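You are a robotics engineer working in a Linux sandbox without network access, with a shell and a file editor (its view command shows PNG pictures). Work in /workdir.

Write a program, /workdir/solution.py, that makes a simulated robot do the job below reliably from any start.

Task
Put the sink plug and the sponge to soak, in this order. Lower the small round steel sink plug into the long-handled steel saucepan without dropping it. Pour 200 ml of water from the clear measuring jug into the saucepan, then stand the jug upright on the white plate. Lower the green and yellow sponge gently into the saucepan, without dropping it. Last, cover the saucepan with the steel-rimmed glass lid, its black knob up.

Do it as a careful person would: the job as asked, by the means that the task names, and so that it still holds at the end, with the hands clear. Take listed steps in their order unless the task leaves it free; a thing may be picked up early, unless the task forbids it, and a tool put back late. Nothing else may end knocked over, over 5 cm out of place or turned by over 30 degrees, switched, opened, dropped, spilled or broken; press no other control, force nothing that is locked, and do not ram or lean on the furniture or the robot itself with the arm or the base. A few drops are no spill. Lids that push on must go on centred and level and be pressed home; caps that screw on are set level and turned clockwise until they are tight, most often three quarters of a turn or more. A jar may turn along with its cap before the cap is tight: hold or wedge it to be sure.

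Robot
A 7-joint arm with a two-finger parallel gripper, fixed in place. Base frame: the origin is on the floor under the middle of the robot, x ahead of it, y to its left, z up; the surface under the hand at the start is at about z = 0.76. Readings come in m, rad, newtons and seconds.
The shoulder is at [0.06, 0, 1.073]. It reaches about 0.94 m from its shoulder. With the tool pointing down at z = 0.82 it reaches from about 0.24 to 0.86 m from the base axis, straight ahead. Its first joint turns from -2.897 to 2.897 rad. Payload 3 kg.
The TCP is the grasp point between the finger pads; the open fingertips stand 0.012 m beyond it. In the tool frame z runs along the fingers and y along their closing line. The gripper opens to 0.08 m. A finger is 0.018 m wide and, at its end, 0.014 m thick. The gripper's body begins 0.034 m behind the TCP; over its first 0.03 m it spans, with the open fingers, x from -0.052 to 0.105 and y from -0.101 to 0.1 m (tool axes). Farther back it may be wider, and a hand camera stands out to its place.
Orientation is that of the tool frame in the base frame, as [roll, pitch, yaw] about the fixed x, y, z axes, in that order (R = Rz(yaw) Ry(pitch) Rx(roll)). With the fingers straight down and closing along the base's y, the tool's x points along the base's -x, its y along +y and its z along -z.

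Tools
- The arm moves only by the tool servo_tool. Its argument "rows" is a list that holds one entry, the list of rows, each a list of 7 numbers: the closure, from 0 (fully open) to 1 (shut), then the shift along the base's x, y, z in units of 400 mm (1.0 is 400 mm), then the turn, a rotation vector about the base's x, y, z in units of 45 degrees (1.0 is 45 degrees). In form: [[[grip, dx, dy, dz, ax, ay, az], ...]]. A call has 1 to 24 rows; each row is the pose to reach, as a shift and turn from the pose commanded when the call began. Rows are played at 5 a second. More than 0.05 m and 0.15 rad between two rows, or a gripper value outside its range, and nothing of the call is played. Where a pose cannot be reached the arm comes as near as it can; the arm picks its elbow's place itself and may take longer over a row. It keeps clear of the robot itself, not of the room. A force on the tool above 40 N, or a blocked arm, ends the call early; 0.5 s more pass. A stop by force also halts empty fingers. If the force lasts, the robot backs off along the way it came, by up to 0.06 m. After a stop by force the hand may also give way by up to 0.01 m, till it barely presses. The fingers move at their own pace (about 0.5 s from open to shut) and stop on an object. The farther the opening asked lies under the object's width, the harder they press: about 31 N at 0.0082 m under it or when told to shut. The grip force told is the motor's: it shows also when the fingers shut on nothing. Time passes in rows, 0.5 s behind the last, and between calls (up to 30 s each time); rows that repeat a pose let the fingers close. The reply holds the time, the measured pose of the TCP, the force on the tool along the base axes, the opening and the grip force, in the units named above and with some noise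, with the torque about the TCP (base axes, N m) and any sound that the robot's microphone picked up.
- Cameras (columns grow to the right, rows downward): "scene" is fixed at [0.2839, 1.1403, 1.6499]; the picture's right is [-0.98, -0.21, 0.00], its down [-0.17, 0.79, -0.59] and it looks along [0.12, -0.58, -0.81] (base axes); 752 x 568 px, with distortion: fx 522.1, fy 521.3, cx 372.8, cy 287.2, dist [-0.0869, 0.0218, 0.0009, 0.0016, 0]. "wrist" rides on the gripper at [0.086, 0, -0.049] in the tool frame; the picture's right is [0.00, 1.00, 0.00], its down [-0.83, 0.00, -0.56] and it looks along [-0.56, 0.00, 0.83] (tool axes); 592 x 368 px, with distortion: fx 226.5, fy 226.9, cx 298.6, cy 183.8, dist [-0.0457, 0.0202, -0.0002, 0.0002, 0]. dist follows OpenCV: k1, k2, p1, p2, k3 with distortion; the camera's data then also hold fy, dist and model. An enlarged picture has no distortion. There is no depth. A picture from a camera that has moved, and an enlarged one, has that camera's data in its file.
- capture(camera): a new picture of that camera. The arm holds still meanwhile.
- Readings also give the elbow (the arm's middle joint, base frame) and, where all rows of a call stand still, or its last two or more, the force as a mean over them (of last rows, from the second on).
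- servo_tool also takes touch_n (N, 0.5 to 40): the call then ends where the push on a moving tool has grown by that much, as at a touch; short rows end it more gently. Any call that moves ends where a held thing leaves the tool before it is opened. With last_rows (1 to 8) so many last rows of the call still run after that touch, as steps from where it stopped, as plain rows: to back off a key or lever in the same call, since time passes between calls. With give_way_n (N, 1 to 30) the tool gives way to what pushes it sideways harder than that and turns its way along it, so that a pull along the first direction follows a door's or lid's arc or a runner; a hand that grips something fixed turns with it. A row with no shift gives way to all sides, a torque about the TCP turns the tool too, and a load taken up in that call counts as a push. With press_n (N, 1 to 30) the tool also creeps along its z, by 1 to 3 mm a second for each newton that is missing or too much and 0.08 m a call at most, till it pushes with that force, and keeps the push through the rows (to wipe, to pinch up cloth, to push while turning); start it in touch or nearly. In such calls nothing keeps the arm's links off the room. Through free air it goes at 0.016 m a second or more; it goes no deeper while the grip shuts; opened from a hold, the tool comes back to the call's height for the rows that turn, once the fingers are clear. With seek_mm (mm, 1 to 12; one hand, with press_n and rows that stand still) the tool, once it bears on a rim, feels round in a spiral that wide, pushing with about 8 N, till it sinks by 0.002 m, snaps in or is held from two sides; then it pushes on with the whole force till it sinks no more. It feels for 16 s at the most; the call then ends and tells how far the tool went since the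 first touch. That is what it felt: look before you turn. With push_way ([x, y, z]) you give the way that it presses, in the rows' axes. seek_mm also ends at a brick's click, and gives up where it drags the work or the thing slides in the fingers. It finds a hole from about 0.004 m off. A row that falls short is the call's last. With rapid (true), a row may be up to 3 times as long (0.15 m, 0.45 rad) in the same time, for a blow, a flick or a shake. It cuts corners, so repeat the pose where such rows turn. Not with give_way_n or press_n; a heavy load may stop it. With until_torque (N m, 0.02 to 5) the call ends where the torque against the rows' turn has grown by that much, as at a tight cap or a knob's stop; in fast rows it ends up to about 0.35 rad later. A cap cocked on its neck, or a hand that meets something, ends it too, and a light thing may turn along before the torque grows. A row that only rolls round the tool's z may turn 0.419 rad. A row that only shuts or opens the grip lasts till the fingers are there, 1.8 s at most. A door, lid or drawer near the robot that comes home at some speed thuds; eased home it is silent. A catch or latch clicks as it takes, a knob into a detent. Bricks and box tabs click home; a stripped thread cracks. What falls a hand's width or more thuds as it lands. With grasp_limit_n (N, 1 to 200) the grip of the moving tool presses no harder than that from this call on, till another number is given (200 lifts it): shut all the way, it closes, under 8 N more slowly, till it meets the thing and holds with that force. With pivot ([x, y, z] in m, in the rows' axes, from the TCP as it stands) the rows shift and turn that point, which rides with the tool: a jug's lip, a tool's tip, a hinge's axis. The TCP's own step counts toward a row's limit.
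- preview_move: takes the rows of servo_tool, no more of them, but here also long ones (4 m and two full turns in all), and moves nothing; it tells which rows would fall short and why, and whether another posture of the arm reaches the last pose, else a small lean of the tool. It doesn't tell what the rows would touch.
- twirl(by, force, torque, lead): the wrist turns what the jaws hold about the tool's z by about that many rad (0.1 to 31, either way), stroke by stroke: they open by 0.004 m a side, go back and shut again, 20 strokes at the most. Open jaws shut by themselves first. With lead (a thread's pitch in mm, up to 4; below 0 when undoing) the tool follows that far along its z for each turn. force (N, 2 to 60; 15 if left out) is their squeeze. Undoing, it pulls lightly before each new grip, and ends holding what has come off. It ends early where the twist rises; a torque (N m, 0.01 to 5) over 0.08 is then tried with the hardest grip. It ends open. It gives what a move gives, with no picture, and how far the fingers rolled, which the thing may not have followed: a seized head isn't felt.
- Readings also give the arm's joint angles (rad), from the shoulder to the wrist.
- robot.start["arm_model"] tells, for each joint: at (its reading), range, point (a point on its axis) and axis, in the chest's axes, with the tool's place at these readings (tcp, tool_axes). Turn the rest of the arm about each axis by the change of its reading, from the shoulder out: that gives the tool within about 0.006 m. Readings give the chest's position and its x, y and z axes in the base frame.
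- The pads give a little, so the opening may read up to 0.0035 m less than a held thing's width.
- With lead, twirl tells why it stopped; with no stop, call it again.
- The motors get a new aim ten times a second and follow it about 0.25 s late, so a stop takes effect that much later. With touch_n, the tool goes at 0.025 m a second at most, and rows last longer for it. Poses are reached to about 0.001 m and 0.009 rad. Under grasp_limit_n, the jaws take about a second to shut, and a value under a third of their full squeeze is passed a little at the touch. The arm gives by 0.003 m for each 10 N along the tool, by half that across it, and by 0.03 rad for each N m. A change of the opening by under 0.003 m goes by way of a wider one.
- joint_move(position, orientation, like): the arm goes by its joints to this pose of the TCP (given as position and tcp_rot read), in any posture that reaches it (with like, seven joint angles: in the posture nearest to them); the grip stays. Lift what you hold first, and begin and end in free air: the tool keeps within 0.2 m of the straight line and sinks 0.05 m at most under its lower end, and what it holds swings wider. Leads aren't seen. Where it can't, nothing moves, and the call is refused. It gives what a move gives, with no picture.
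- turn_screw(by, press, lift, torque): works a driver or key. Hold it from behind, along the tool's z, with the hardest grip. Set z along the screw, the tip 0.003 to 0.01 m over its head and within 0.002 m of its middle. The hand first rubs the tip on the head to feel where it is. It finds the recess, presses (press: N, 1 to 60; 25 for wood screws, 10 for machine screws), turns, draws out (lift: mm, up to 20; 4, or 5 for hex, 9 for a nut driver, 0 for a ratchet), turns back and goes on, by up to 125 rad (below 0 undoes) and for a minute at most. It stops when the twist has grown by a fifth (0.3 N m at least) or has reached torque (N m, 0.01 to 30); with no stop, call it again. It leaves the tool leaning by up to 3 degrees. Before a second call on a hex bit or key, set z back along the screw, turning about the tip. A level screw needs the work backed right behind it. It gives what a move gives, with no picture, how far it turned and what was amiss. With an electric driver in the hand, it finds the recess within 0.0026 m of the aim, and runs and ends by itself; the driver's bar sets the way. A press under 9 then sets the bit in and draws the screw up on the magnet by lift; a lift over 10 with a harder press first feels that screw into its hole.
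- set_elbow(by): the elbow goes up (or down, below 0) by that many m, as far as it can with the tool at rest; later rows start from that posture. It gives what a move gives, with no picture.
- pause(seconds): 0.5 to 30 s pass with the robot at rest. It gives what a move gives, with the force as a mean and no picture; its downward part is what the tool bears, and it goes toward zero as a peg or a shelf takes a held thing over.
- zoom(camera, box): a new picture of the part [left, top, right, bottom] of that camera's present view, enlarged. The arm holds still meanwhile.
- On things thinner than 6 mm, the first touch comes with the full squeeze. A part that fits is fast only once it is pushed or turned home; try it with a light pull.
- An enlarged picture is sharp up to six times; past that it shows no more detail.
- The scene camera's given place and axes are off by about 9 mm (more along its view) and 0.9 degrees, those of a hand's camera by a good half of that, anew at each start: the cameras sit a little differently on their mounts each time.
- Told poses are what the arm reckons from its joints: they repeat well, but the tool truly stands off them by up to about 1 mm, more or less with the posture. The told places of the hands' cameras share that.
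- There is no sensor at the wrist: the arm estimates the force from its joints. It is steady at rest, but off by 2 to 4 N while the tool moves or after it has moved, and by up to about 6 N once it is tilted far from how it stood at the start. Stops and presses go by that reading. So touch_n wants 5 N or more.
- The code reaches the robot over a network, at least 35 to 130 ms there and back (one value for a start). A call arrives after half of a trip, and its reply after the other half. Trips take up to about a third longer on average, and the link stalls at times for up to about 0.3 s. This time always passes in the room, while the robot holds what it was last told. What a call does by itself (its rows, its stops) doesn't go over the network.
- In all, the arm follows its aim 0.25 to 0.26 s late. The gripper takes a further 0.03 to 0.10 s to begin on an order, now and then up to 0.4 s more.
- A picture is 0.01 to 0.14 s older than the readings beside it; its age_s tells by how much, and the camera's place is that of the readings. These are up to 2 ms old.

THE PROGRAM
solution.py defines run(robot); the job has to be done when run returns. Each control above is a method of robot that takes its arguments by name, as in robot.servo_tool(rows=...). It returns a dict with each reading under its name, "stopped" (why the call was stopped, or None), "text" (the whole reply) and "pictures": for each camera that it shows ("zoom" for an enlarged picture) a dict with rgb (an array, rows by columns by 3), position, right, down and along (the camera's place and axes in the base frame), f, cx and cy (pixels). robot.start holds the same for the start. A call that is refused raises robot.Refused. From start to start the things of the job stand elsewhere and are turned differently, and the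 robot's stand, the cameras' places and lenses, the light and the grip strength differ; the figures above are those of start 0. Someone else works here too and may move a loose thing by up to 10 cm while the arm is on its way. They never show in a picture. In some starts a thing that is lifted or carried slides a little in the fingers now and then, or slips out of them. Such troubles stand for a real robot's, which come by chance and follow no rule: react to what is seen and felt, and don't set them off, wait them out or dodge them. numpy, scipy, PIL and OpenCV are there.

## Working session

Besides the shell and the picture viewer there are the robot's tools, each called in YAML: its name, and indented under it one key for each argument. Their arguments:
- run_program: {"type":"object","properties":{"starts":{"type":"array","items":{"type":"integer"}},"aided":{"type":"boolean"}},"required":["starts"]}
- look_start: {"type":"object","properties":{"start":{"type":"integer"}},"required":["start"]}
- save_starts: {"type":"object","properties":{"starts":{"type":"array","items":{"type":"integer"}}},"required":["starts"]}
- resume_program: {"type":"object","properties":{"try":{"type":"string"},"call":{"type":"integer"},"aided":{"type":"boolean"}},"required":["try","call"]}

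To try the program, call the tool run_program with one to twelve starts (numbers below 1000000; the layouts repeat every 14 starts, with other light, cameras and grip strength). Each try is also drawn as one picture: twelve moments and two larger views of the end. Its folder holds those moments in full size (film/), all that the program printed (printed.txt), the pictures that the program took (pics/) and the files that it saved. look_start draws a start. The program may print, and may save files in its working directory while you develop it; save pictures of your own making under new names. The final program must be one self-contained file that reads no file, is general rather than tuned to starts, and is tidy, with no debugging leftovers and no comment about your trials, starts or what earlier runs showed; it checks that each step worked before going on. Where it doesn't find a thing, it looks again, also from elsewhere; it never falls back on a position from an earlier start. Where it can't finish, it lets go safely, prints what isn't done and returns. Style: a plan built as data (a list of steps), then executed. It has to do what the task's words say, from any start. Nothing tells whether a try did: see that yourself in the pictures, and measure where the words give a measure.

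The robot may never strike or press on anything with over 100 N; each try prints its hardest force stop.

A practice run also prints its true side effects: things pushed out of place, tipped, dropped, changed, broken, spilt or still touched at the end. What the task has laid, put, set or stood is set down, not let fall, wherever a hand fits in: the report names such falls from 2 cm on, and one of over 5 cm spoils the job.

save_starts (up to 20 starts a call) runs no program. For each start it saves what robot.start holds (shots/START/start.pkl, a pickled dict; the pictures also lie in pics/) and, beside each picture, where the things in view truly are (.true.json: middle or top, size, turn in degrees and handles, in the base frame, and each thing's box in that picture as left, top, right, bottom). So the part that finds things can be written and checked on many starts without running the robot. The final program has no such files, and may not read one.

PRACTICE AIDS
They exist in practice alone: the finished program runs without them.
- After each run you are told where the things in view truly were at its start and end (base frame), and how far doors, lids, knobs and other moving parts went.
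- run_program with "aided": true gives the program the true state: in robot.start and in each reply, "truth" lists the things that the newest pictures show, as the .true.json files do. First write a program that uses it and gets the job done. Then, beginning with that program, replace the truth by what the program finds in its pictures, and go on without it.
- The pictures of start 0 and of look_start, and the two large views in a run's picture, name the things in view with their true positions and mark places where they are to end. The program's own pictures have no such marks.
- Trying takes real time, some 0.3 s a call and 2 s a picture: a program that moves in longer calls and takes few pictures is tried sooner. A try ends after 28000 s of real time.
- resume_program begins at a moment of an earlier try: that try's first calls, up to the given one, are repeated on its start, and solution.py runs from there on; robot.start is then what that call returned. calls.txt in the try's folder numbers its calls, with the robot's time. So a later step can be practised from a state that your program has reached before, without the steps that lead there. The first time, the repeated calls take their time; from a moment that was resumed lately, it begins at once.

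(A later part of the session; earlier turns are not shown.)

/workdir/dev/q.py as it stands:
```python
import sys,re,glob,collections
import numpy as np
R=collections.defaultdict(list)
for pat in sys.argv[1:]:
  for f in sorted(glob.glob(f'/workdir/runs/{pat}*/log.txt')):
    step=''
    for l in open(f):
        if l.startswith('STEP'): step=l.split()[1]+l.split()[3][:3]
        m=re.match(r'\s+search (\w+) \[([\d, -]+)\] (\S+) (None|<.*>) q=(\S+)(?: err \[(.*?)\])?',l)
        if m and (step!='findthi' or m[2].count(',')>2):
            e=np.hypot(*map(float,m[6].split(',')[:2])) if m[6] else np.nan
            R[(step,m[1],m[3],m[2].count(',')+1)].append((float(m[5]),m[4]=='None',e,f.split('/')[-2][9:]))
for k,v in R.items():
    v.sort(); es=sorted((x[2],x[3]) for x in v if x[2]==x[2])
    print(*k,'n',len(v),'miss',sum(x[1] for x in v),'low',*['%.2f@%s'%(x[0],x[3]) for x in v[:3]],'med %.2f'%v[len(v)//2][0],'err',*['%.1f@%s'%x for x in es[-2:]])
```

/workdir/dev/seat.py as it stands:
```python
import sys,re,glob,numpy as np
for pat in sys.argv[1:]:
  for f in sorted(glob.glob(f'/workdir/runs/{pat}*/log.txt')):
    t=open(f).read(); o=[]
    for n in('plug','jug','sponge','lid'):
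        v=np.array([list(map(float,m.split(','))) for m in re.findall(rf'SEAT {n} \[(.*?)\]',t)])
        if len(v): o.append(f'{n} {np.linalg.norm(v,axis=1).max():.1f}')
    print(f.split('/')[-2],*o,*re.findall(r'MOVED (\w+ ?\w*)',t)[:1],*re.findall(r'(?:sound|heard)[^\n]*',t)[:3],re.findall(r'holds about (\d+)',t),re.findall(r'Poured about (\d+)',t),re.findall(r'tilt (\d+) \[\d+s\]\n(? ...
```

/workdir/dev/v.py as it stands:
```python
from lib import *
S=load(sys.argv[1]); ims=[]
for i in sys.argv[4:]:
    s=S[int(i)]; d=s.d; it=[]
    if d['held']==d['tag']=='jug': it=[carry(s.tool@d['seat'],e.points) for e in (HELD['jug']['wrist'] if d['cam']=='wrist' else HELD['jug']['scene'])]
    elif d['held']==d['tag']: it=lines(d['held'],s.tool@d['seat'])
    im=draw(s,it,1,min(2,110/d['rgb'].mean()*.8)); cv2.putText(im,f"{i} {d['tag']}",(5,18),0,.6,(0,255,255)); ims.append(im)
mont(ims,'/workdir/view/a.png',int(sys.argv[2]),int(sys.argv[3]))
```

run_program:
  starts: [33,38,41,42,43,44,45,46,47,48,49,50]
  aided: true

```text
start 33: the program ran to its end; ended at 205 s after 127 calls; force stops 0; side effects: none; picture: runs/023_start33/film.png
truly, at the start (base frame, m): plug middle [0.562, -0.057, 0.773], turned -39.0 degrees; saucepan middle [0.766, 0.083, 0.809], turned -45.0 degrees; measuring jug middle [0.597, 0.28, 0.832], turned -45.0 degrees; side plate middle [0.771, 0.417, 0.77], turned -45.0 degrees; sponge middle [0.339, 0.221, 0.776]; saucepan lid middle [0.808, -0.262, 0.789], turned 48.0 degrees; storage jar lid middle [0.474, 0.396, 0.894], turned -33.0 degrees; storage jar middle [0.474, 0.396, 0.829], turned -33.0 degrees
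truly, at the end (base frame, m): plug middle [0.665, 0.124, 0.778], turned -19.0 degrees; saucepan middle [0.766, 0.083, 0.809], turned -45.0 degrees; measuring jug middle [0.767, 0.402, 0.839], turned -110.0 degrees; side plate middle [0.771, 0.417, 0.77], turned -45.0 degrees; sponge middle [0.722, 0.145, 0.785]; saucepan lid middle [0.708, 0.141, 0.876], turned 79.0 degrees; storage jar lid middle [0.474, 0.396, 0.894], turned -33.0 degrees; big grinder jar middle [1.009, 0.193, 0.833], turned -45.0 degrees; storage jar middle [0.474, 0.396, 0.829], turned -33.0 degrees
truly, parts that move: kitchen scale tare button slides from 0 (shut) to 2 (open) mm: -0 at the start, -0 to -0 on the way, -0 at the end; dial turns from 0 (shut) to 355 (open) degrees: 0 at the start, 0 to 0 on the way, 0 at the end
The jug holds about 300 ml.
Poured about 205 ml.
All steps are done.

start 38: the program ran to its end; ended at 259 s after 144 calls; force stops 0; side effects: none; picture: runs/023_start38/film.png
truly, at the start (base frame, m): plug middle [0.523, -0.018, 0.773], turned -67.0 degrees; saucepan middle [0.731, 0.118, 0.809], turned -45.0 degrees; measuring jug middle [0.51, 0.289, 0.832], turned -125.0 degrees; side plate middle [0.702, 0.471, 0.77], turned -137.0 degrees; sponge middle [0.293, 0.229, 0.776]; saucepan lid middle [0.845, -0.259, 0.789], turned 135.0 degrees; storage jar lid middle [0.438, 0.432, 0.894], turned -33.0 degrees; storage jar middle [0.438, 0.432, 0.829], turned -33.0 degrees
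truly, at the end (base frame, m): saucepan middle [0.731, 0.118, 0.809], turned -45.0 degrees; measuring jug middle [0.7, 0.455, 0.839], turned -100.0 degrees; side plate middle [0.702, 0.471, 0.77], turned -137.0 degrees; sponge middle [0.684, 0.18, 0.785]; saucepan lid middle [0.673, 0.177, 0.875], turned 165.0 degrees; storage jar lid middle [0.438, 0.432, 0.894], turned -33.0 degrees; big grinder jar middle [0.973, 0.229, 0.833], turned -45.0 degrees; storage jar middle [0.438, 0.432, 0.829], turned -33.0 degrees
truly, parts that move: kitchen scale tare button slides from 0 (shut) to 2 (open) mm: -0 at the start, -0 to -0 on the way, -0 at the end; dial turns from 0 (shut) to 355 (open) degrees: 0 at the start, 0 to 0 on the way, 0 at the end; mixer speed dial turns from 0 (shut) to 120 (open) degrees: 0 at the start, 0 to 0 on the way, 0 at the end; mixer pulse button slides from 0 (shut) to 4 (open) mm: -0 at the start, -0 to -0 on the way, -0 at the end
Setback in 'find the things': the lid is not to be seen.
The jug holds about 299 ml.
Poured about 198 ml.
All steps are done.

start 41: the program ran to its end; ended at 208 s after 131 calls; force stops 0; side effects: none; picture: runs/023_start41/film.png
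truly, at the start (base frame, m): plug middle [0.457, 0.34, 0.773], turned -138.0 degrees; saucepan middle [0.533, 0.6, 0.809], turned 0.0 degrees; measuring jug middle [0.275, 0.62, 0.832], turned 0.0 degrees; side plate middle [0.317, 0.823, 0.77], turned -106.0 degrees; sponge middle [0.256, 0.427, 0.776]; saucepan lid middle [0.692, 0.386, 0.789], turned 15.0 degrees; storage jar lid middle [0.105, 0.615, 0.894], turned 12.0 degrees; storage jar middle [0.105, 0.615, 0.829], turned 12.0 degrees; spoon middle [-0.005, 0.635, 0.769], turned 94.0 degrees
truly, at the end (base frame, m): plug middle [0.429, 0.561, 0.778], turned -116.0 degrees; saucepan middle [0.533, 0.6, 0.809], turned 0.0 degrees; measuring jug middle [0.313, 0.809, 0.839], turned -100.0 degrees; side plate middle [0.317, 0.823, 0.77], turned -106.0 degrees; sponge middle [0.457, 0.609, 0.784]; saucepan lid middle [0.451, 0.601, 0.875], turned 45.0 degrees; storage jar lid middle [0.105, 0.615, 0.894], turned 12.0 degrees; big grinder jar middle [0.627, 0.85, 0.833], turned 0.0 degrees; storage jar middle [0.105, 0.615, 0.829], turned 12.0 degrees
truly, parts that move: dial turns from 0 (shut) to 355 (open) degrees: 0 at the start, 0 to 0 on the way, 0 at the end; mixer speed dial turns from 0 (shut) to 120 (open) degrees: 0 at the start, 0 to 0 on the way, 0 at the end
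The jug holds about 299 ml.
Poured about 198 ml.
All steps are done.

start 42: the program ran to its end; ended at 217 s after 134 calls; force stops 0; side effects: none; picture: runs/023_start42/film.png
truly, at the start (base frame, m): plug middle [0.554, 0.335, 0.773], turned -164.0 degrees; saucepan middle [0.483, 0.6, 0.809], turned 0.0 degrees; measuring jug middle [0.171, 0.427, 0.832], turned 133.0 degrees; side plate middle [0.25, 0.84, 0.77], turned 0.0 degrees; sponge middle [0.443, 0.371, 0.776]; saucepan lid middle [0.753, 0.366, 0.789], turned -99.0 degrees; storage jar lid middle [0.055, 0.615, 0.894], turned 12.0 degrees; storage jar middle [0.055, 0.615, 0.829], turned 12.0 degrees; teaspoon middle [-0.12, 0.625, 0.767], turned 87.0 degrees; spoon middle [-0.055, 0.635, 0.769], turned 94.0 degrees
truly, at the end (base frame, m): plug middle [0.379, 0.56, 0.778], turned -143.0 degrees; saucepan middle [0.483, 0.6, 0.809], turned 0.0 degrees; measuring jug middle [0.251, 0.826, 0.839], turned -81.0 degrees; side plate middle [0.25, 0.84, 0.77], turned 0.0 degrees; sponge middle [0.405, 0.611, 0.785]; saucepan lid middle [0.399, 0.6, 0.875], turned -69.0 degrees; big grinder jar middle [0.577, 0.85, 0.833], turned 0.0 degrees; storage jar middle [0.055, 0.615, 0.829], turned 12.0 degrees
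truly, parts that move: dial turns from 0 (shut) to 355 (open) degrees: 0 at the start, 0 to 0 on the way, 0 at the end; mixer speed dial turns from 0 (shut) to 120 (open) degrees: 0 at the start, 0 to 0 on the way, 0 at the end; mixer pulse button slides from 0 (shut) to 4 (open) mm: -0 at the start, -0 to -0 on the way, -0 at the end
The jug holds about 297 ml.
Poured about 206 ml.
All steps are done.

start 43: the program ran to its end; ended at 207 s after 136 calls; force stops 0; side effects: none; picture: runs/023_start43/film.png
truly, at the start (base frame, m): plug middle [0.259, 0.393, 0.773], turned -33.0 degrees; saucepan middle [0.433, 0.65, 0.809], turned 0.0 degrees; measuring jug middle [0.175, 0.67, 0.832], turned 0.0 degrees; side plate middle [0.298, 0.875, 0.77], turned -76.0 degrees; sponge middle [0.108, 0.481, 0.776]; saucepan lid middle [0.555, 0.419, 0.789], turned 88.0 degrees; storage jar lid middle [0.005, 0.665, 0.894], turned 12.0 degrees; storage jar middle [0.005, 0.665, 0.829], turned 12.0 degrees
truly, at the end (base frame, m): plug middle [0.329, 0.61, 0.778], turned -44.0 degrees; saucepan middle [0.433, 0.65, 0.809], turned 0.0 degrees; measuring jug middle [0.3, 0.861, 0.839], turned -81.0 degrees; side plate middle [0.298, 0.875, 0.77], turned -76.0 degrees; sponge middle [0.354, 0.662, 0.785]; saucepan lid middle [0.351, 0.651, 0.876], turned 115.0 degrees; storage jar lid middle [0.005, 0.665, 0.894], turned 12.0 degrees; big grinder jar middle [0.527, 0.9, 0.833], turned 0.0 degrees; storage jar middle [0.005, 0.665, 0.829], turned 12.0 degrees
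truly, parts that move: kitchen scale tare button slides from 0 (shut) to 2 (open) mm: -0 at the start, -0 to -0 on the way, -0 at the end; dial turns from 0 (shut) to 355 (open) degrees: 0 at the start, 0 to 0 on the way, 0 at the end
The jug holds about 295 ml.
Poured about 207 ml.
All steps are done.

start 44: the program ran to its end; ended at 210 s after 127 calls; force stops 0; side effects: none; picture: runs/023_start44/film.png
truly, at the start (base frame, m): plug middle [0.238, 0.295, 0.773], turned -5.0 degrees; saucepan middle [0.533, 0.55, 0.809], turned 0.0 degrees; measuring jug middle [0.275, 0.57, 0.832], turned 0.0 degrees; side plate middle [0.34, 0.76, 0.77], turned 179.0 degrees; sponge middle [0.133, 0.393, 0.776]; saucepan lid middle [0.863, 0.319, 0.789], turned -141.0 degrees
truly, at the end (base frame, m): plug middle [0.429, 0.512, 0.778], turned -5.0 degrees; saucepan middle [0.533, 0.55, 0.809], turned 0.0 degrees; measuring jug middle [0.348, 0.747, 0.839], turned -61.0 degrees; side plate middle [0.34, 0.76, 0.77], turned 179.0 degrees; sponge middle [0.459, 0.563, 0.785]; saucepan lid middle [0.451, 0.55, 0.876], turned -111.0 degrees; storage jar lid middle [0.105, 0.565, 0.894], turned 12.0 degrees; big grinder jar middle [0.627, 0.8, 0.833], turned 0.0 degrees; storage jar middle [0.105, 0.565, 0.829], turned 12.0 degrees
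truly, parts that move: kitchen scale tare button slides from 0 (shut) to 2 (open) mm: -0 at the start, -0 to -0 on the way, -0 at the end; dial turns from 0 (shut) to 355 (open) degrees: 0 at the start, 0 to 0 on the way, 0 at the end; small grinder jar beater turns from 0 (shut) to 360 (open) degrees: -0 at the start, -0 to -0 on the way, -0 at the end; mixer speed dial turns from 0 (shut) to 120 (open) degrees: 0 at the start, 0 to 0 on the way, 0 at the end; mixer pulse button slides from 0 (shut) to 4 (open) mm: -0 at the start, -0 to -0 on the way, -0 at the end
The jug holds about 297 ml.
Poured about 197 ml.
All steps are done.

start 45: the program ran to its end; ended at 205 s after 127 calls; force stops 0; side effects: none; picture: runs/023_start45/film.png
truly, at the start (base frame, m): plug middle [0.248, 0.383, 0.773], turned 80.0 degrees; saucepan middle [0.483, 0.65, 0.809], turned 0.0 degrees; measuring jug middle [0.209, 0.618, 0.832], turned -95.0 degrees; side plate middle [0.209, 0.887, 0.77], turned 87.0 degrees; sponge middle [0.078, 0.441, 0.776]; saucepan lid middle [0.643, 0.413, 0.789], turned -79.0 degrees; storage jar lid middle [0.055, 0.665, 0.894], turned 12.0 degrees; storage jar middle [0.055, 0.665, 0.829], turned 12.0 degrees
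truly, at the end (base frame, m): plug middle [0.379, 0.61, 0.778], turned 71.0 degrees; saucepan middle [0.483, 0.65, 0.809], turned 0.0 degrees; measuring jug middle [0.21, 0.875, 0.839], turned -80.0 degrees; side plate middle [0.209, 0.887, 0.77], turned 87.0 degrees; sponge middle [0.408, 0.659, 0.785]; saucepan lid middle [0.4, 0.651, 0.875], turned -54.0 degrees; storage jar lid middle [0.055, 0.665, 0.894], turned 12.0 degrees; big grinder jar middle [0.577, 0.9, 0.833], turned 0.0 degrees; storage jar middle [0.055, 0.665, 0.829], turned 12.0 degrees
truly, parts that move: kitchen scale tare button slides from 0 (shut) to 2 (open) mm: -0 at the start, -0 to -0 on the way, -0 at the end; dial turns from 0 (shut) to 355 (open) degrees: 0 at the start, 0 to 0 on the way, 0 at the end
The jug holds about 294 ml.
Poured about 203 ml.
All steps are done.

start 46: the program ran to its end; ended at 213 s after 126 calls; force stops 0; side effects: none; picture: runs/023_start46/film.png
truly, at the start (base frame, m): plug middle [0.465, 0.402, 0.773], turned 24.0 degrees; saucepan middle [0.483, 0.55, 0.809], turned 0.0 degrees; measuring jug middle [0.197, 0.556, 0.832], turned -96.0 degrees; side plate middle [0.297, 0.773, 0.77], turned -88.0 degrees; sponge middle [0.27, 0.391, 0.776]; saucepan lid middle [0.641, 0.318, 0.789], turned -179.0 degrees; storage jar lid middle [0.055, 0.565, 0.894], turned 12.0 degrees; storage jar middle [0.055, 0.565, 0.829], turned 12.0 degrees; spoon middle [-0.055, 0.585, 0.769], turned 94.0 degrees
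truly, at the end (base frame, m): plug middle [0.372, 0.515, 0.778], turned 54.0 degrees; saucepan middle [0.483, 0.55, 0.809], turned 0.0 degrees; measuring jug middle [0.305, 0.76, 0.839], turned -60.0 degrees; side plate middle [0.297, 0.773, 0.77], turned -88.0 degrees; sponge middle [0.407, 0.561, 0.785]; saucepan lid middle [0.4, 0.55, 0.875], turned -149.0 degrees; storage jar lid middle [0.055, 0.565, 0.894], turned 12.0 degrees; big grinder jar middle [0.577, 0.8, 0.833], turned 0.0 degrees; storage jar middle [0.055, 0.565, 0.829], turned 12.0 degrees
truly, parts that move: dial turns from 0 (shut) to 355 (open) degrees: 0 at the start, 0 to 0 on the way, 0 at the end; mixer speed dial turns from 0 (shut) to 120 (open) degrees: 0 at the start, 0 to 0 on the way, 0 at the end
The jug holds about 299 ml.
Poured about 198 ml.
All steps are done.

start 47: the program ran to its end; ended at 207 s after 132 calls; force stops 0; side effects: none; picture: runs/023_start47/film.png
truly, at the start (base frame, m): plug middle [0.562, -0.057, 0.773], turned -39.0 degrees; saucepan middle [0.766, 0.083, 0.809], turned -45.0 degrees; measuring jug middle [0.597, 0.28, 0.832], turned -45.0 degrees; side plate middle [0.771, 0.417, 0.77], turned -45.0 degrees; sponge middle [0.339, 0.221, 0.776]; saucepan lid middle [0.808, -0.261, 0.789], turned 48.0 degrees
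truly, at the end (base frame, m): plug middle [0.665, 0.126, 0.778], turned -19.0 degrees; saucepan middle [0.766, 0.083, 0.809], turned -45.0 degrees; measuring jug middle [0.765, 0.403, 0.839], turned -110.0 degrees; side plate middle [0.771, 0.418, 0.77], turned -45.0 degrees; sponge middle [0.721, 0.146, 0.785]; saucepan lid middle [0.708, 0.142, 0.875], turned 79.0 degrees; storage jar lid middle [0.474, 0.396, 0.894], turned -33.0 degrees; big grinder jar middle [1.009, 0.194, 0.833], turned -45.0 degrees; storage jar middle [0.474, 0.396, 0.829], turned -33.0 degrees
truly, parts that move: kitchen scale tare button slides from 0 (shut) to 2 (open) mm: -0 at the start, -0 to -0 on the way, -0 at the end; dial turns from 0 (shut) to 355 (open) degrees: 0 at the start, 0 to 0 on the way, 0 at the end
The jug holds about 301 ml.
Poured about 199 ml.
All steps are done.

start 48: the program ran to its end; ended at 206 s after 126 calls; force stops 0; side effects: none; picture: runs/023_start48/film.png
truly, at the start (base frame, m): plug middle [0.232, 0.488, 0.773], turned -80.0 degrees; saucepan middle [0.483, 0.6, 0.809], turned 0.0 degrees; measuring jug middle [0.225, 0.62, 0.832], turned 0.0 degrees; side plate middle [0.284, 0.824, 0.77], turned -106.0 degrees; sponge middle [0.051, 0.476, 0.776]; saucepan lid middle [0.678, 0.395, 0.789], turned -93.0 degrees
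truly, at the end (base frame, m): plug middle [0.379, 0.562, 0.778], turned 1.0 degrees; saucepan middle [0.483, 0.6, 0.809], turned 0.0 degrees; measuring jug middle [0.283, 0.81, 0.839], turned -90.0 degrees; side plate middle [0.284, 0.824, 0.77], turned -106.0 degrees; sponge middle [0.407, 0.609, 0.785]; saucepan lid middle [0.401, 0.601, 0.875], turned -68.0 degrees; big grinder jar lid pin middle [0.641, 0.848, 0.903], slid to -0.0 (shut 0.0, open 0.003); storage jar lid middle [0.055, 0.615, 0.894], turned 12.0 degrees; big grinder jar middle [0.577, 0.85, 0.833], turned 0.0 degrees; storage jar middle [0.055, 0.615, 0.829], turned 12.0 degrees
truly, parts that move: dial turns from 0 (shut) to 355 (open) degrees: 0 at the start, 0 to 0 on the way, 0 at the end; mixer speed dial turns from 0 (shut) to 120 (open) degrees: 0 at the start, 0 to 0 on the way, 0 at the end; mixer pulse button slides from 0 (shut) to 4 (open) mm: -0 at the start, -0 to -0 on the way, -0 at the end; big grinder jar lid pin slides from 0 (shut) to 3 (open) mm: -0 at the start, -0 to -0 on the way, -0 at the end
The jug holds about 299 ml.
Poured about 196 ml.
All steps are done.

start 49: the program ran to its end; ended at 211 s after 138 calls; force stops 0; side effects: none; picture: runs/023_start49/film.png
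truly, at the start (base frame, m): plug middle [0.384, 0.385, 0.773], turned 173.0 degrees; saucepan middle [0.483, 0.55, 0.809], turned 0.0 degrees; measuring jug middle [0.225, 0.57, 0.832], turned 0.0 degrees; side plate middle [0.222, 0.777, 0.77], turned 178.0 degrees; sponge middle [0.252, 0.37, 0.776]; saucepan lid middle [0.599, 0.348, 0.789], turned -96.0 degrees; storage jar lid middle [0.055, 0.565, 0.894], turned 12.0 degrees; storage jar middle [0.055, 0.565, 0.829], turned 12.0 degrees
truly, at the end (base frame, m): plug middle [0.38, 0.511, 0.778], turned -56.0 degrees; saucepan middle [0.483, 0.55, 0.809], turned 0.0 degrees; measuring jug middle [0.234, 0.769, 0.839], turned -39.0 degrees; side plate middle [0.222, 0.777, 0.77], turned 177.0 degrees; sponge middle [0.407, 0.562, 0.785]; saucepan lid middle [0.4, 0.549, 0.875], turned -66.0 degrees; storage jar lid middle [0.055, 0.565, 0.894], turned 12.0 degrees; big grinder jar middle [0.577, 0.8, 0.833], turned 0.0 degrees; storage jar middle [0.055, 0.565, 0.829], turned 12.0 degrees
truly, parts that move: dial turns from 0 (shut) to 355 (open) degrees: 0 at the start, 0 to 0 on the way, 0 at the end; mixer speed dial turns from 0 (shut) to 120 (open) degrees: 0 at the start, 0 to 0 on the way, 0 at the end
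Setback in 'lower the plug into the saucepan': the plug is not where the hand went.
Setback in 'lower the plug into the saucepan': the plug is not where the hand went.
The jug holds about 296 ml.
Poured about 203 ml.
All steps are done.

start 50: the program ran to its end; ended at 209 s after 132 calls; force stops 0; side effects: none; picture: runs/023_start50/film.png
truly, at the start (base frame, m): plug middle [0.348, -0.471, 0.773], turned 23.0 degrees; saucepan middle [0.6, -0.433, 0.809], turned -90.0 degrees; measuring jug middle [0.62, -0.175, 0.832], turned -90.0 degrees; side plate middle [0.811, -0.235, 0.77], turned 92.0 degrees; sponge middle [0.314, -0.225, 0.776]; saucepan lid middle [0.352, -0.754, 0.789], turned 4.0 degrees; storage jar lid middle [0.615, -0.005, 0.894], turned -78.0 degrees; storage jar middle [0.615, -0.005, 0.829], turned -78.0 degrees; teaspoon middle [0.625, 0.17, 0.767], turned -3.0 degrees; spoon middle [0.635, 0.105, 0.769], turned 4.0 degrees; kitchen scale tare button middle [0.584, 0.295, 0.779], slid to -0.0 (shut 0.0, open 0.002)
truly, at the end (base frame, m): plug middle [0.56, -0.328, 0.778], turned 43.0 degrees; saucepan middle [0.6, -0.433, 0.809], turned -90.0 degrees; measuring jug middle [0.801, -0.247, 0.839], turned -130.0 degrees; side plate middle [0.811, -0.235, 0.77], turned 92.0 degrees; sponge middle [0.613, -0.356, 0.785]; saucepan lid middle [0.6, -0.351, 0.875], turned 36.0 degrees; storage jar lid middle [0.615, -0.005, 0.894], turned -78.0 degrees; big grinder jar middle [0.85, -0.527, 0.833], turned -90.0 degrees; storage jar middle [0.615, -0.005, 0.829], turned -78.0 degrees
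truly, parts that move: kitchen scale tare button slides from 0 (shut) to 2 (open) mm: -0 at the start, -0 to -0 on the way, -0 at the end; dial turns from 0 (shut) to 355 (open) degrees: 0 at the start, 0 to 0 on the way, 0 at the end; mixer speed dial turns from 0 (shut) to 120 (open) degrees: 0 at the start, 0 to 0 on the way, 0 at the end; mixer pulse button slides from 0 (shut) to 4 (open) mm: -0 at the start, -0 to -0 on the way, -0 at the end
The jug holds about 301 ml.
Poured about 196 ml.
All steps are done.
```

```bash
cd /workdir && python dev/seat.py 023; python dev/q.py 023 | awk '{split($10,a,"@"); if (a[1]<0.62 || $8>0) print}'; grep -v "^   shot" runs/023_start38/log.txt | grep -E "saucepan|search lid|joint|PRINT|survey" | sed 's/ q=\[[^]]*\]//; s/ true yaw.*//; s/, /,/g; s/ yaw [-0-9.]* tilt 0.0//; s/   search //; s/ F=.*//; s/ 0.0 / /' | head -34 | cut -c1-150 | tr '\n' ';'; rm -f view/a.png; python dev/v.py 023_start38 3 560 0 1 2 3 4 5
```

```text
023_start33 plug 1.7 jug 2.7 sponge 0.9 lid 1.3 ['300'] ['205'] ['72']
023_start38 plug 1.3 jug 1.2 sponge 2.5 lid 0.9 ['299'] ['198'] ['73']
023_start41 plug 0.5 jug 2.0 sponge 1.8 lid 1.6 ['299'] ['198'] ['74']
023_start42 plug 0.9 jug 2.5 sponge 2.8 lid 1.6 ['297'] ['206'] ['72']
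023_start43 plug 1.1 jug 1.7 sponge 2.0 lid 1.2 ['295'] ['207'] ['74']
023_start44 plug 1.3 jug 4.0 sponge 3.0 lid 1.4 ['297'] ['197'] ['72']
023_start45 plug 1.2 jug 5.1 sponge 2.4 lid 1.6 ['294'] ['203'] ['72']
023_start46 plug 0.8 jug 1.8 sponge 2.5 lid 1.6 ['299'] ['198'] ['72']
023_start47 plug 1.0 jug 1.3 sponge 2.0 lid 1.2 ['301'] ['199'] ['72']
023_start48 plug 2.0 jug 2.7 sponge 2.4 lid 1.6 ['299'] ['196'] ['72']
023_start49 plug 1.2 jug 1.2 sponge 2.7 lid 2.0 plug  ['296'] ['203'] ['72']
023_start50 plug 1.5 jug 2.4 sponge 3.7 lid 1.3 ['301'] ['196'] ['72']
findthi lid 0.0 5 n 13 miss 1 low 0.02@38 0.79@50 0.81@42 med 0.89 err 2.8@45 3.4@50
lowerplu saucepan 0.15 2 n 12 miss 0 low 0.53@33 0.58@38 0.63@47 med 0.71 err 2.0@48 2.4@50
pourml jug 0.15 2 n 12 miss 0 low 0.60@48 0.61@33 0.62@47 med 0.65 err 2.6@46 2.9@45
pourml saucepan 0.15 2 n 12 miss 0 low 0.55@42 0.79@33 0.79@49 med 0.85 err 2.7@50 2.9@45
standjug jugPLACED 0.05 1 n 12 miss 0 low 0.60@42 0.63@46 0.64@47 med 0.67 err 2.3@48 18.6@43
lowerspo saucepan 0.15 2 n 12 miss 0 low 0.58@45 0.63@33 0.64@43 med 0.79 err 2.7@50 3.3@33
coversau saucepan 0.15 2 n 12 miss 0 low 0.56@50 0.58@44 0.59@49 med 0.62 err 3.0@48 3.2@45
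coversau lidPLACED 0.05 1 n 12 miss 0 low 0.53@44 0.63@46 0.63@33 med 0.75 err 2.3@50 2.8@33
saucepan [1] <[0.7323,0.4361,0.76]> q=0.62 err [75.0,356.2,-0.5];  #1 joint_move n= t=3.6 p=[0.6126,0.3583,1.1973] rot=[3.14,-0.161,-2.567];  #3 joint_move n= t=6.2 p=[0.5255,0.4752,1.1945] rot=[3.14,-0.213,2.67];  #5 joint_move n= t=10.8 p=[0.7199,0.2421,1.1941] rot=[3.14,-0.207,-1.173];saucepan [0] <[0.6719,0.18,0.76]> q=0.88 err [-0.9,2.8,-0.5];saucepan [1] <[0.3012,0.6813,0.76]> q=0.64 err [-376.2,626.7,-0.5];saucepan [2] <[0.6705,0.1772,0.76]> q=0.95 err [-1.8,0.5,-0.5];saucepan [3] None q=0.19 ;saucepan [4] <[0.6636,0.1737,0.76]> q=0.92 err [-7.6,-1.9,-0.5];lid [0] None q=-0.02 ;lid [1] None q=0.02 ;lid [2] None q=0.03 ;lid [3] None q=0.00 ;lid [4] None q=0.03 ;saucepan [0,1,2,3,4] <[0.6718,0.1764,0.76]> q=0.81 err [-0.6,-0.4,-0.5];lid [0,1,2,3,4] None q=0.02 ;survey () -> None {'wrist': [-3.8,-0.6,3.0,-1.4,-1.2,-0.9],'scene': [-9.7,-3.6,-15.7,-22.9,8.8,-8.0]}saucepan err [-0.6,-0.4,-0.5];  #7 joint_move n= t=39.9 p=[0.6126,0.3586,1.1974] rot=[-3.141,-0.162,-2.566];lid [5,6] None q=0.03 ;lid [5,6] None q=0.03 ;  #10 joint_move n= t=43.8 p=[0.5259,0.476,1.1937] rot=[-3.14,-0.206,2.67];lid [7,8] None q=0.02 ;lid [7,8] None q=0.02 ;  #13 joint_move n= t=49.8 p=[0.72,0.2412,1.1938] rot=[3.141,-0.213,-1.171];lid [9,10] None q=0.03 ;lid [9,10] None q=0.03 ;  #16 joint_move n= t=53.5 p=[0.5976,0.3793,1.1758] rot=[3.138,-0.51,0.054];lid [11,12] None q=0.03 ;lid [11,12] None q=0.03 ;PRINT Setback in 'find the things': the lid is not to be seen.;  #19 joint_move n= t=59.0 p=[0.5341,0.1362,1.1985] rot=[3.138,-0.159,-2.86];  #21 joint_move n= t=61.5 p=[0.5289,0.2982,1.1945] rot=[3.138,-0.211,2.377];  #23 joint_move n= t=66.2 p=[0.6534,-0.0032,1.1939] rot=[-3.141,-0.213,-1.466];saucepan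 [0] <[0.6713,0.1761,0.76]> q=0.87 err [-1.4,-1.0,-0.5];
```

View /workdir/view/a.png

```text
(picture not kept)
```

```bash
cd /workdir && wc -l src/*.py && cat src/a_geometry.py src/b_things.py
```

```text
   93 src/a_geometry.py
  176 src/b_things.py
  255 src/c_vision.py
  164 src/d_arm.py
  158 src/e_eyes.py
  346 src/f_job.py
 1192 total
"""Soak the plug and the sponge: plug into the saucepan, 200 ml of water, jug onto the plate, sponge in, lid on.

Poses are 4 x 4 matrices in the base frame; lengths are in metres and angles in radians.
"""
from dataclasses import dataclass
from functools import cached_property
from itertools import chain, islice, product
from typing import Callable, NamedTuple

import cv2
import numpy as np
from scipy.ndimage import map_coordinates, maximum_filter
from scipy.optimize import brentq, least_squares
from scipy.spatial.transform import Rotation

TABLE = 0.76
DEG = np.pi / 180
X, Y, Z = np.eye(3)


# ---------------------------------------------------------------- geometry

def shift(*offset):
    pose = np.eye(4)
    pose[:3, 3] = np.ravel(offset)
    return pose


def turn(vector):
    pose = np.eye(4)
    pose[:3, :3] = cv2.Rodrigues(np.asarray(vector, float))[0]
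    return pose


def rotvec(rotation):
    return Rotation.from_matrix(rotation).as_rotvec()


def standing(xy, yaw=0.0, z=TABLE):
    return shift(xy[0], xy[1], z) @ turn(yaw * Z)


def place(pose):
    return pose[..., :3, 3]


def yaw_of(pose):
    return np.arctan2(pose[1, 0], pose[0, 0])


def tilt_of(pose):
    return np.arccos(min(pose[2, 2], 1))


def heading(angle):
    return np.stack([np.cos(angle), np.sin(angle), np.zeros_like(angle)], -1)


def carry(pose, points):
    """Points of a body in the base frame, for one pose or a stack of poses."""
    return points @ np.swapaxes(pose[..., :3, :3], -1, -2) + pose[..., None, :3, 3]


def gap(first, second):
    """The distance and the angle between two poses."""
    return (np.linalg.norm(place(first) - place(second)),
            np.linalg.norm(rotvec(first[:3, :3].T @ second[:3, :3])))


def apart(first, second):
    """The distance between two poses as seen from above."""
    return np.hypot(*(place(first) - place(second))[:2])


def blend(first, second, share):
    pose = first @ turn(share * rotvec(first[:3, :3].T @ second[:3, :3]))
    return shift(share * (place(second) - place(first))) @ pose


def circle(radius, height, first=0.0, last=360.0, count=49):
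    return radius * heading(np.linspace(first, last, count) * DEG) + height * Z


def polyline(corners, pieces):
    corners = np.array(corners, float)
    length = np.r_[0, np.cumsum(np.linalg.norm(np.diff(corners, axis=0), axis=1))]
    return np.stack([np.interp(np.linspace(0, length[-1], pieces + 1), length, column) for column in corners.T], -1)


def lattice(*values):
    return np.array(list(product(*values)), float)


# ---------------------------------------------------------------- the things, each in its own frame
# The origin is the middle of the foot; x points to the handle, or along the sponge.

@dataclass
class Edge:
    """A line that shows in pictures: a 'step' is brighter on its left, a 'ridge' on it, 'any' on either side."""
    points: np.ndarray
    kind: str = "step"
    channel: str = "light"
    contrast: float = 0.3


@dataclass
class Shape:
    """How a thing looks."""
    radius: float
    height: float
    sure: float  # the quality from which a sighting counts
    rings: list = ()  # edges that look the same from all sides
    marks: list = ()  # edges that show how the thing is turned
    patches: list = ()  # coloured rings: colour, inner and outer radius, height
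    clear: bool = False

    @property
    def edges(self):
        return [*self.rings, *self.marks]


def faint(points, kind="any"):
    return Edge(points, kind, contrast=0.1)


def both_sides(corners, pieces):
    left = polyline(corners, pieces)
    return left[::-1], left * [1, -1, 1]


def jug_rim(first, last, count):
    """A part of the jug's rim, which bulges to a spout opposite the handle."""
    angles = np.linspace(first, last, count)
    radius = 0.0589 + 0.0116 * np.exp(-((angles - 180) / 17.5) ** 2)
    return circle(radius[:, None], JUG_RIM, first, last, count)


PAN_RIM, PAN_FLOOR, LID_SEAT, PLATE_WELL = 0.0927, 0.005, 0.086, 0.006
JUG_RIM, JUG_FLOOR = 0.145, 0.0035
JUG_LIP = np.array([-0.071, 0.0, JUG_RIM])
JUG_HANDLE = [(0.062, 0.011, 0.135), (0.082, 0.011, 0.135), (0.097, 0.011, 0.12), (0.097, 0.011, 0.09)]
JUG_FOOT = [Edge(circle(*ring, -45, 45, 21), contrast=0.2) for ring in ((0.05, 0.0005), (0.0482, JUG_FLOOR))]
MENISCUS = 0.0015  # how much higher than its level the water's edge shows
CLINGING_ML = 9  # what the spout and surface tension hold back in a tilted jug
SPONGE = np.array([0.0475, 0.0325, 0.032])

SHAPES = {
    "saucepan": Shape(
        0.09, PAN_RIM, 0.62, [Edge(circle(0.0893, PAN_RIM))],
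        [Edge(side) for side in both_sides([(0.12, 0.009, 0.085), (0.235, 0.012, 0.094)], 12)],
        [("steel", 0.0, 0.08, PAN_RIM)]),
    "plate": Shape(
        0.095, 0.02, 0.7, [Edge(circle(0.0947, 0.02))], patches=[("white", 0.04, 0.088, 0.02)]),
    "lid": Shape(
        0.09, 0.058, 0.62, [Edge(circle(0.0894, 0.01)), Edge(circle(0.08, 0.01)[::-1])],
        patches=[("dark", 0.0, 0.017, 0.055)]),
    "plug": Shape(
        0.034, 0.027, 0.75, [Edge(circle(0.0335, 0.004, count=25))], patches=[("steel", 0.012, 0.03, 0.005)]),
    "sponge": Shape(
        0.056, 0.032, 0.6,
        marks=[Edge(polyline(SPONGE * [(1, 1, 1), (-1, 1, 1), (-1, -1, 1), (1, -1, 1), (1, 1, 1)], 44),
                    channel="green", contrast=0.15)],
        patches=[("green", 0.0, 0.042, 0.032)]),
    "jug": Shape(
        0.06, JUG_RIM, 0.5, [faint(circle(0.0589, JUG_RIM), "ridge"), faint(circle(0.0511, JUG_FLOOR))],
        [faint(jug_rim(155, 205, 13), "ridge"), *map(faint, both_sides(JUG_HANDLE, 7))],
        [("clear", 0.0, 0.05, 0.07)], clear=True),
    "jar": Shape(
        0.052, 0.141, 0.6, [Edge(circle(0.0466, 0.141), channel="yellow")], patches=[("yellow", 0.0, 0.046, 0.14)]),
    "grinder": Shape(
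        0.068, 0.147, 0.7, [Edge(circle(0.066, 0.147))], patches=[("cream", 0.0, 0.055, 0.147)]),
}

# The same things against steel or china instead of the dark table.
PLACED = {
    "plug": Shape(0.034, 0.027, 0.55, [Edge(circle(*ring, count=25), "any", contrast=0.2)
                                       for ring in ((0.0333, 0.004), (0.0095, 0.024))]),
    "jug": Shape(0.06, JUG_RIM, 0.45, [faint(circle(0.0589, JUG_RIM), "ridge"), faint(circle(0.0485, JUG_FLOOR))]),
    "sponge": Shape(0.056, 0.032, 0.5, patches=[("green", 0.0, 0.03, 0.032)]),
    "lid": Shape(0.09, 0.058, 0.48, [Edge(circle(0.0894, 0.01)), Edge(circle(0.021, 0.051, count=25)[::-1])],
                 patches=[("dark", 0.0, 0.017, 0.055)]),
}

# What each camera sees of a thing in the hand.
HELD = {
    "jug": {"wrist": [faint(points) for points in (
                circle(0.05, 0.001, -70, 70, 21), *both_sides([(0.0165, 0.0479, 0.01), (0.0198, 0.0539, 0.105)], 12),
                carry(shift(0.096, 0, 0.039) @ turn(90 * DEG * Y), circle(0.011, 0.0, -80, 80, 9)))],
            "scene": [faint(jug_rim(0, 360, 73), "ridge"), faint(circle(0.05, 0.002))]},
    "lid": dict.fromkeys(("wrist", "scene"), [faint(circle(0.0902, 0.0097)), faint(circle(0.0792, 0.0102))]),
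}


def bulk(name):
    """Points all over a thing."""
    shape = SHAPES[name]
    if name == "sponge":
        return SPONGE * lattice((-1, 0, 1), (-1, 1), (0, 1))
    if name == "jug":
        return np.concatenate([jug_rim(0, 360, 25), *(circle(0.05 + 0.07 * z, z, count=25) for z in (0, 0.05, 0.1))])
    if name in ("lid", "plug"):
        return np.r_[circle(shape.radius, 0, count=25), circle(shape.radius / 4, shape.height, count=9)]
    return np.r_[circle(shape.radius, 0, count=25), circle(shape.radius, shape.height, count=25)]


def posts(name, pose):
    """Upright cylinders (x, y, top, radius) that together enclose a thing."""
    shape = SHAPES[name]
    whole = (0, 0, shape.height, shape.radius)
    parts = np.array({
        "saucepan": [whole, *((x, 0, 0.097, 0.016) for x in np.arange(0.1, 0.26, 0.02))],
        "jug": [whole, (-0.05, 0, JUG_RIM, 0.022), (0.07, 0, 0.138, 0.014), (0.09, 0, 0.138, 0.014)],
        "lid": [(0, 0, 0.02, 0.09), (0, 0, 0.035, 0.06), (0, 0, shape.height, 0.02)],
        "sponge": [(x, 0, shape.height, 0.038) for x in (-0.02, 0.02)]}.get(name, [whole]))
    return np.column_stack([carry(pose, parts[:, :3]), parts[:, 3]])


def jug_bore(height):
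    return 0.048 + 0.0095 * height / JUG_RIM


def water_edges(level):
    """The near and the far edge of the water in an upright jug, as seen from its x."""
    return [Edge(circle(jug_bore(level), level, *arc, 21), kind, contrast=0.2)
            for arc, kind in (((45, -45), "step"), ((135, 225), "any"))]


def upright_ml(level):
    return np.pi * jug_bore((level + JUG_FLOOR) / 2) ** 2 * (level - JUG_FLOOR) * 1e6


def waterline(tilt, height=JUG_FLOOR):
    """The x at which the water's surface crosses this height in a jug that has stopped pouring at this tilt."""
    return (JUG_RIM - height) / np.tan(tilt) - 0.063


def tilted_ml(tilt):
    """What stays in the jug at this tilt."""
    heights = np.linspace(JUG_FLOOR, JUG_RIM, 200)
    share = np.clip(waterline(tilt, heights) / jug_bore(heights), -1, 1)
    areas = jug_bore(heights) ** 2 * (np.arccos(-share) + share * np.sqrt(1 - share ** 2))
    return areas.mean() * (JUG_RIM - JUG_FLOOR) * 1e6 + CLINGING_ML


def tilt_leaving(ml):
    return brentq(lambda tilt: tilted_ml(tilt) - max(ml, CLINGING_ML + 1), 5 * DEG, 89 * DEG)


CAMERA, CAMERA_DIP = np.array([0.086, 0, -0.049]), 55.8 * DEG
HAND = np.r_[lattice((-0.018, 0.018), np.linspace(-0.095, 0.095, 11), (-0.034,)),
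             lattice((-0.03, 0.03), np.linspace(-0.101, 0.101, 11), (-0.05, -0.1)),
             lattice((-0.052,), (-0.017, 0.017), (-0.045, -0.082))]
HAND_CAMERA = np.array([(x, y, z) for x, z in ((0.095, -0.051), (0.11, -0.072), (0.076, -0.065), (0.04, -0.12))
                        for y in (-0.018, 0, 0.018)])


def finger(opening, side):
    """The corners of one finger, in the tool's frame."""
    tip, knuckle = lattice((-0.01, 0.01), (0, 0.015), (0.011,)), lattice((-0.012, 0.012), (0, 0.027), (-0.024, -0.04))
    return (np.r_[tip, knuckle] + opening / 2 * Y) * [1, side, 1]


def pad_edges(opening):
    """Where the dark pads meet the light fingers, in the tool's frame."""
    borders = ([(0.0113, 0.0081, -0.0038), (0.0113, 0.0081, 0.0062)],
               [(-0.0065, 0.0069, -0.0073), (0.0053, 0.0068, -0.0073)])
    return [Edge(side) for border in borders for side in both_sides(border + opening / 2 * Y, 5)]
```

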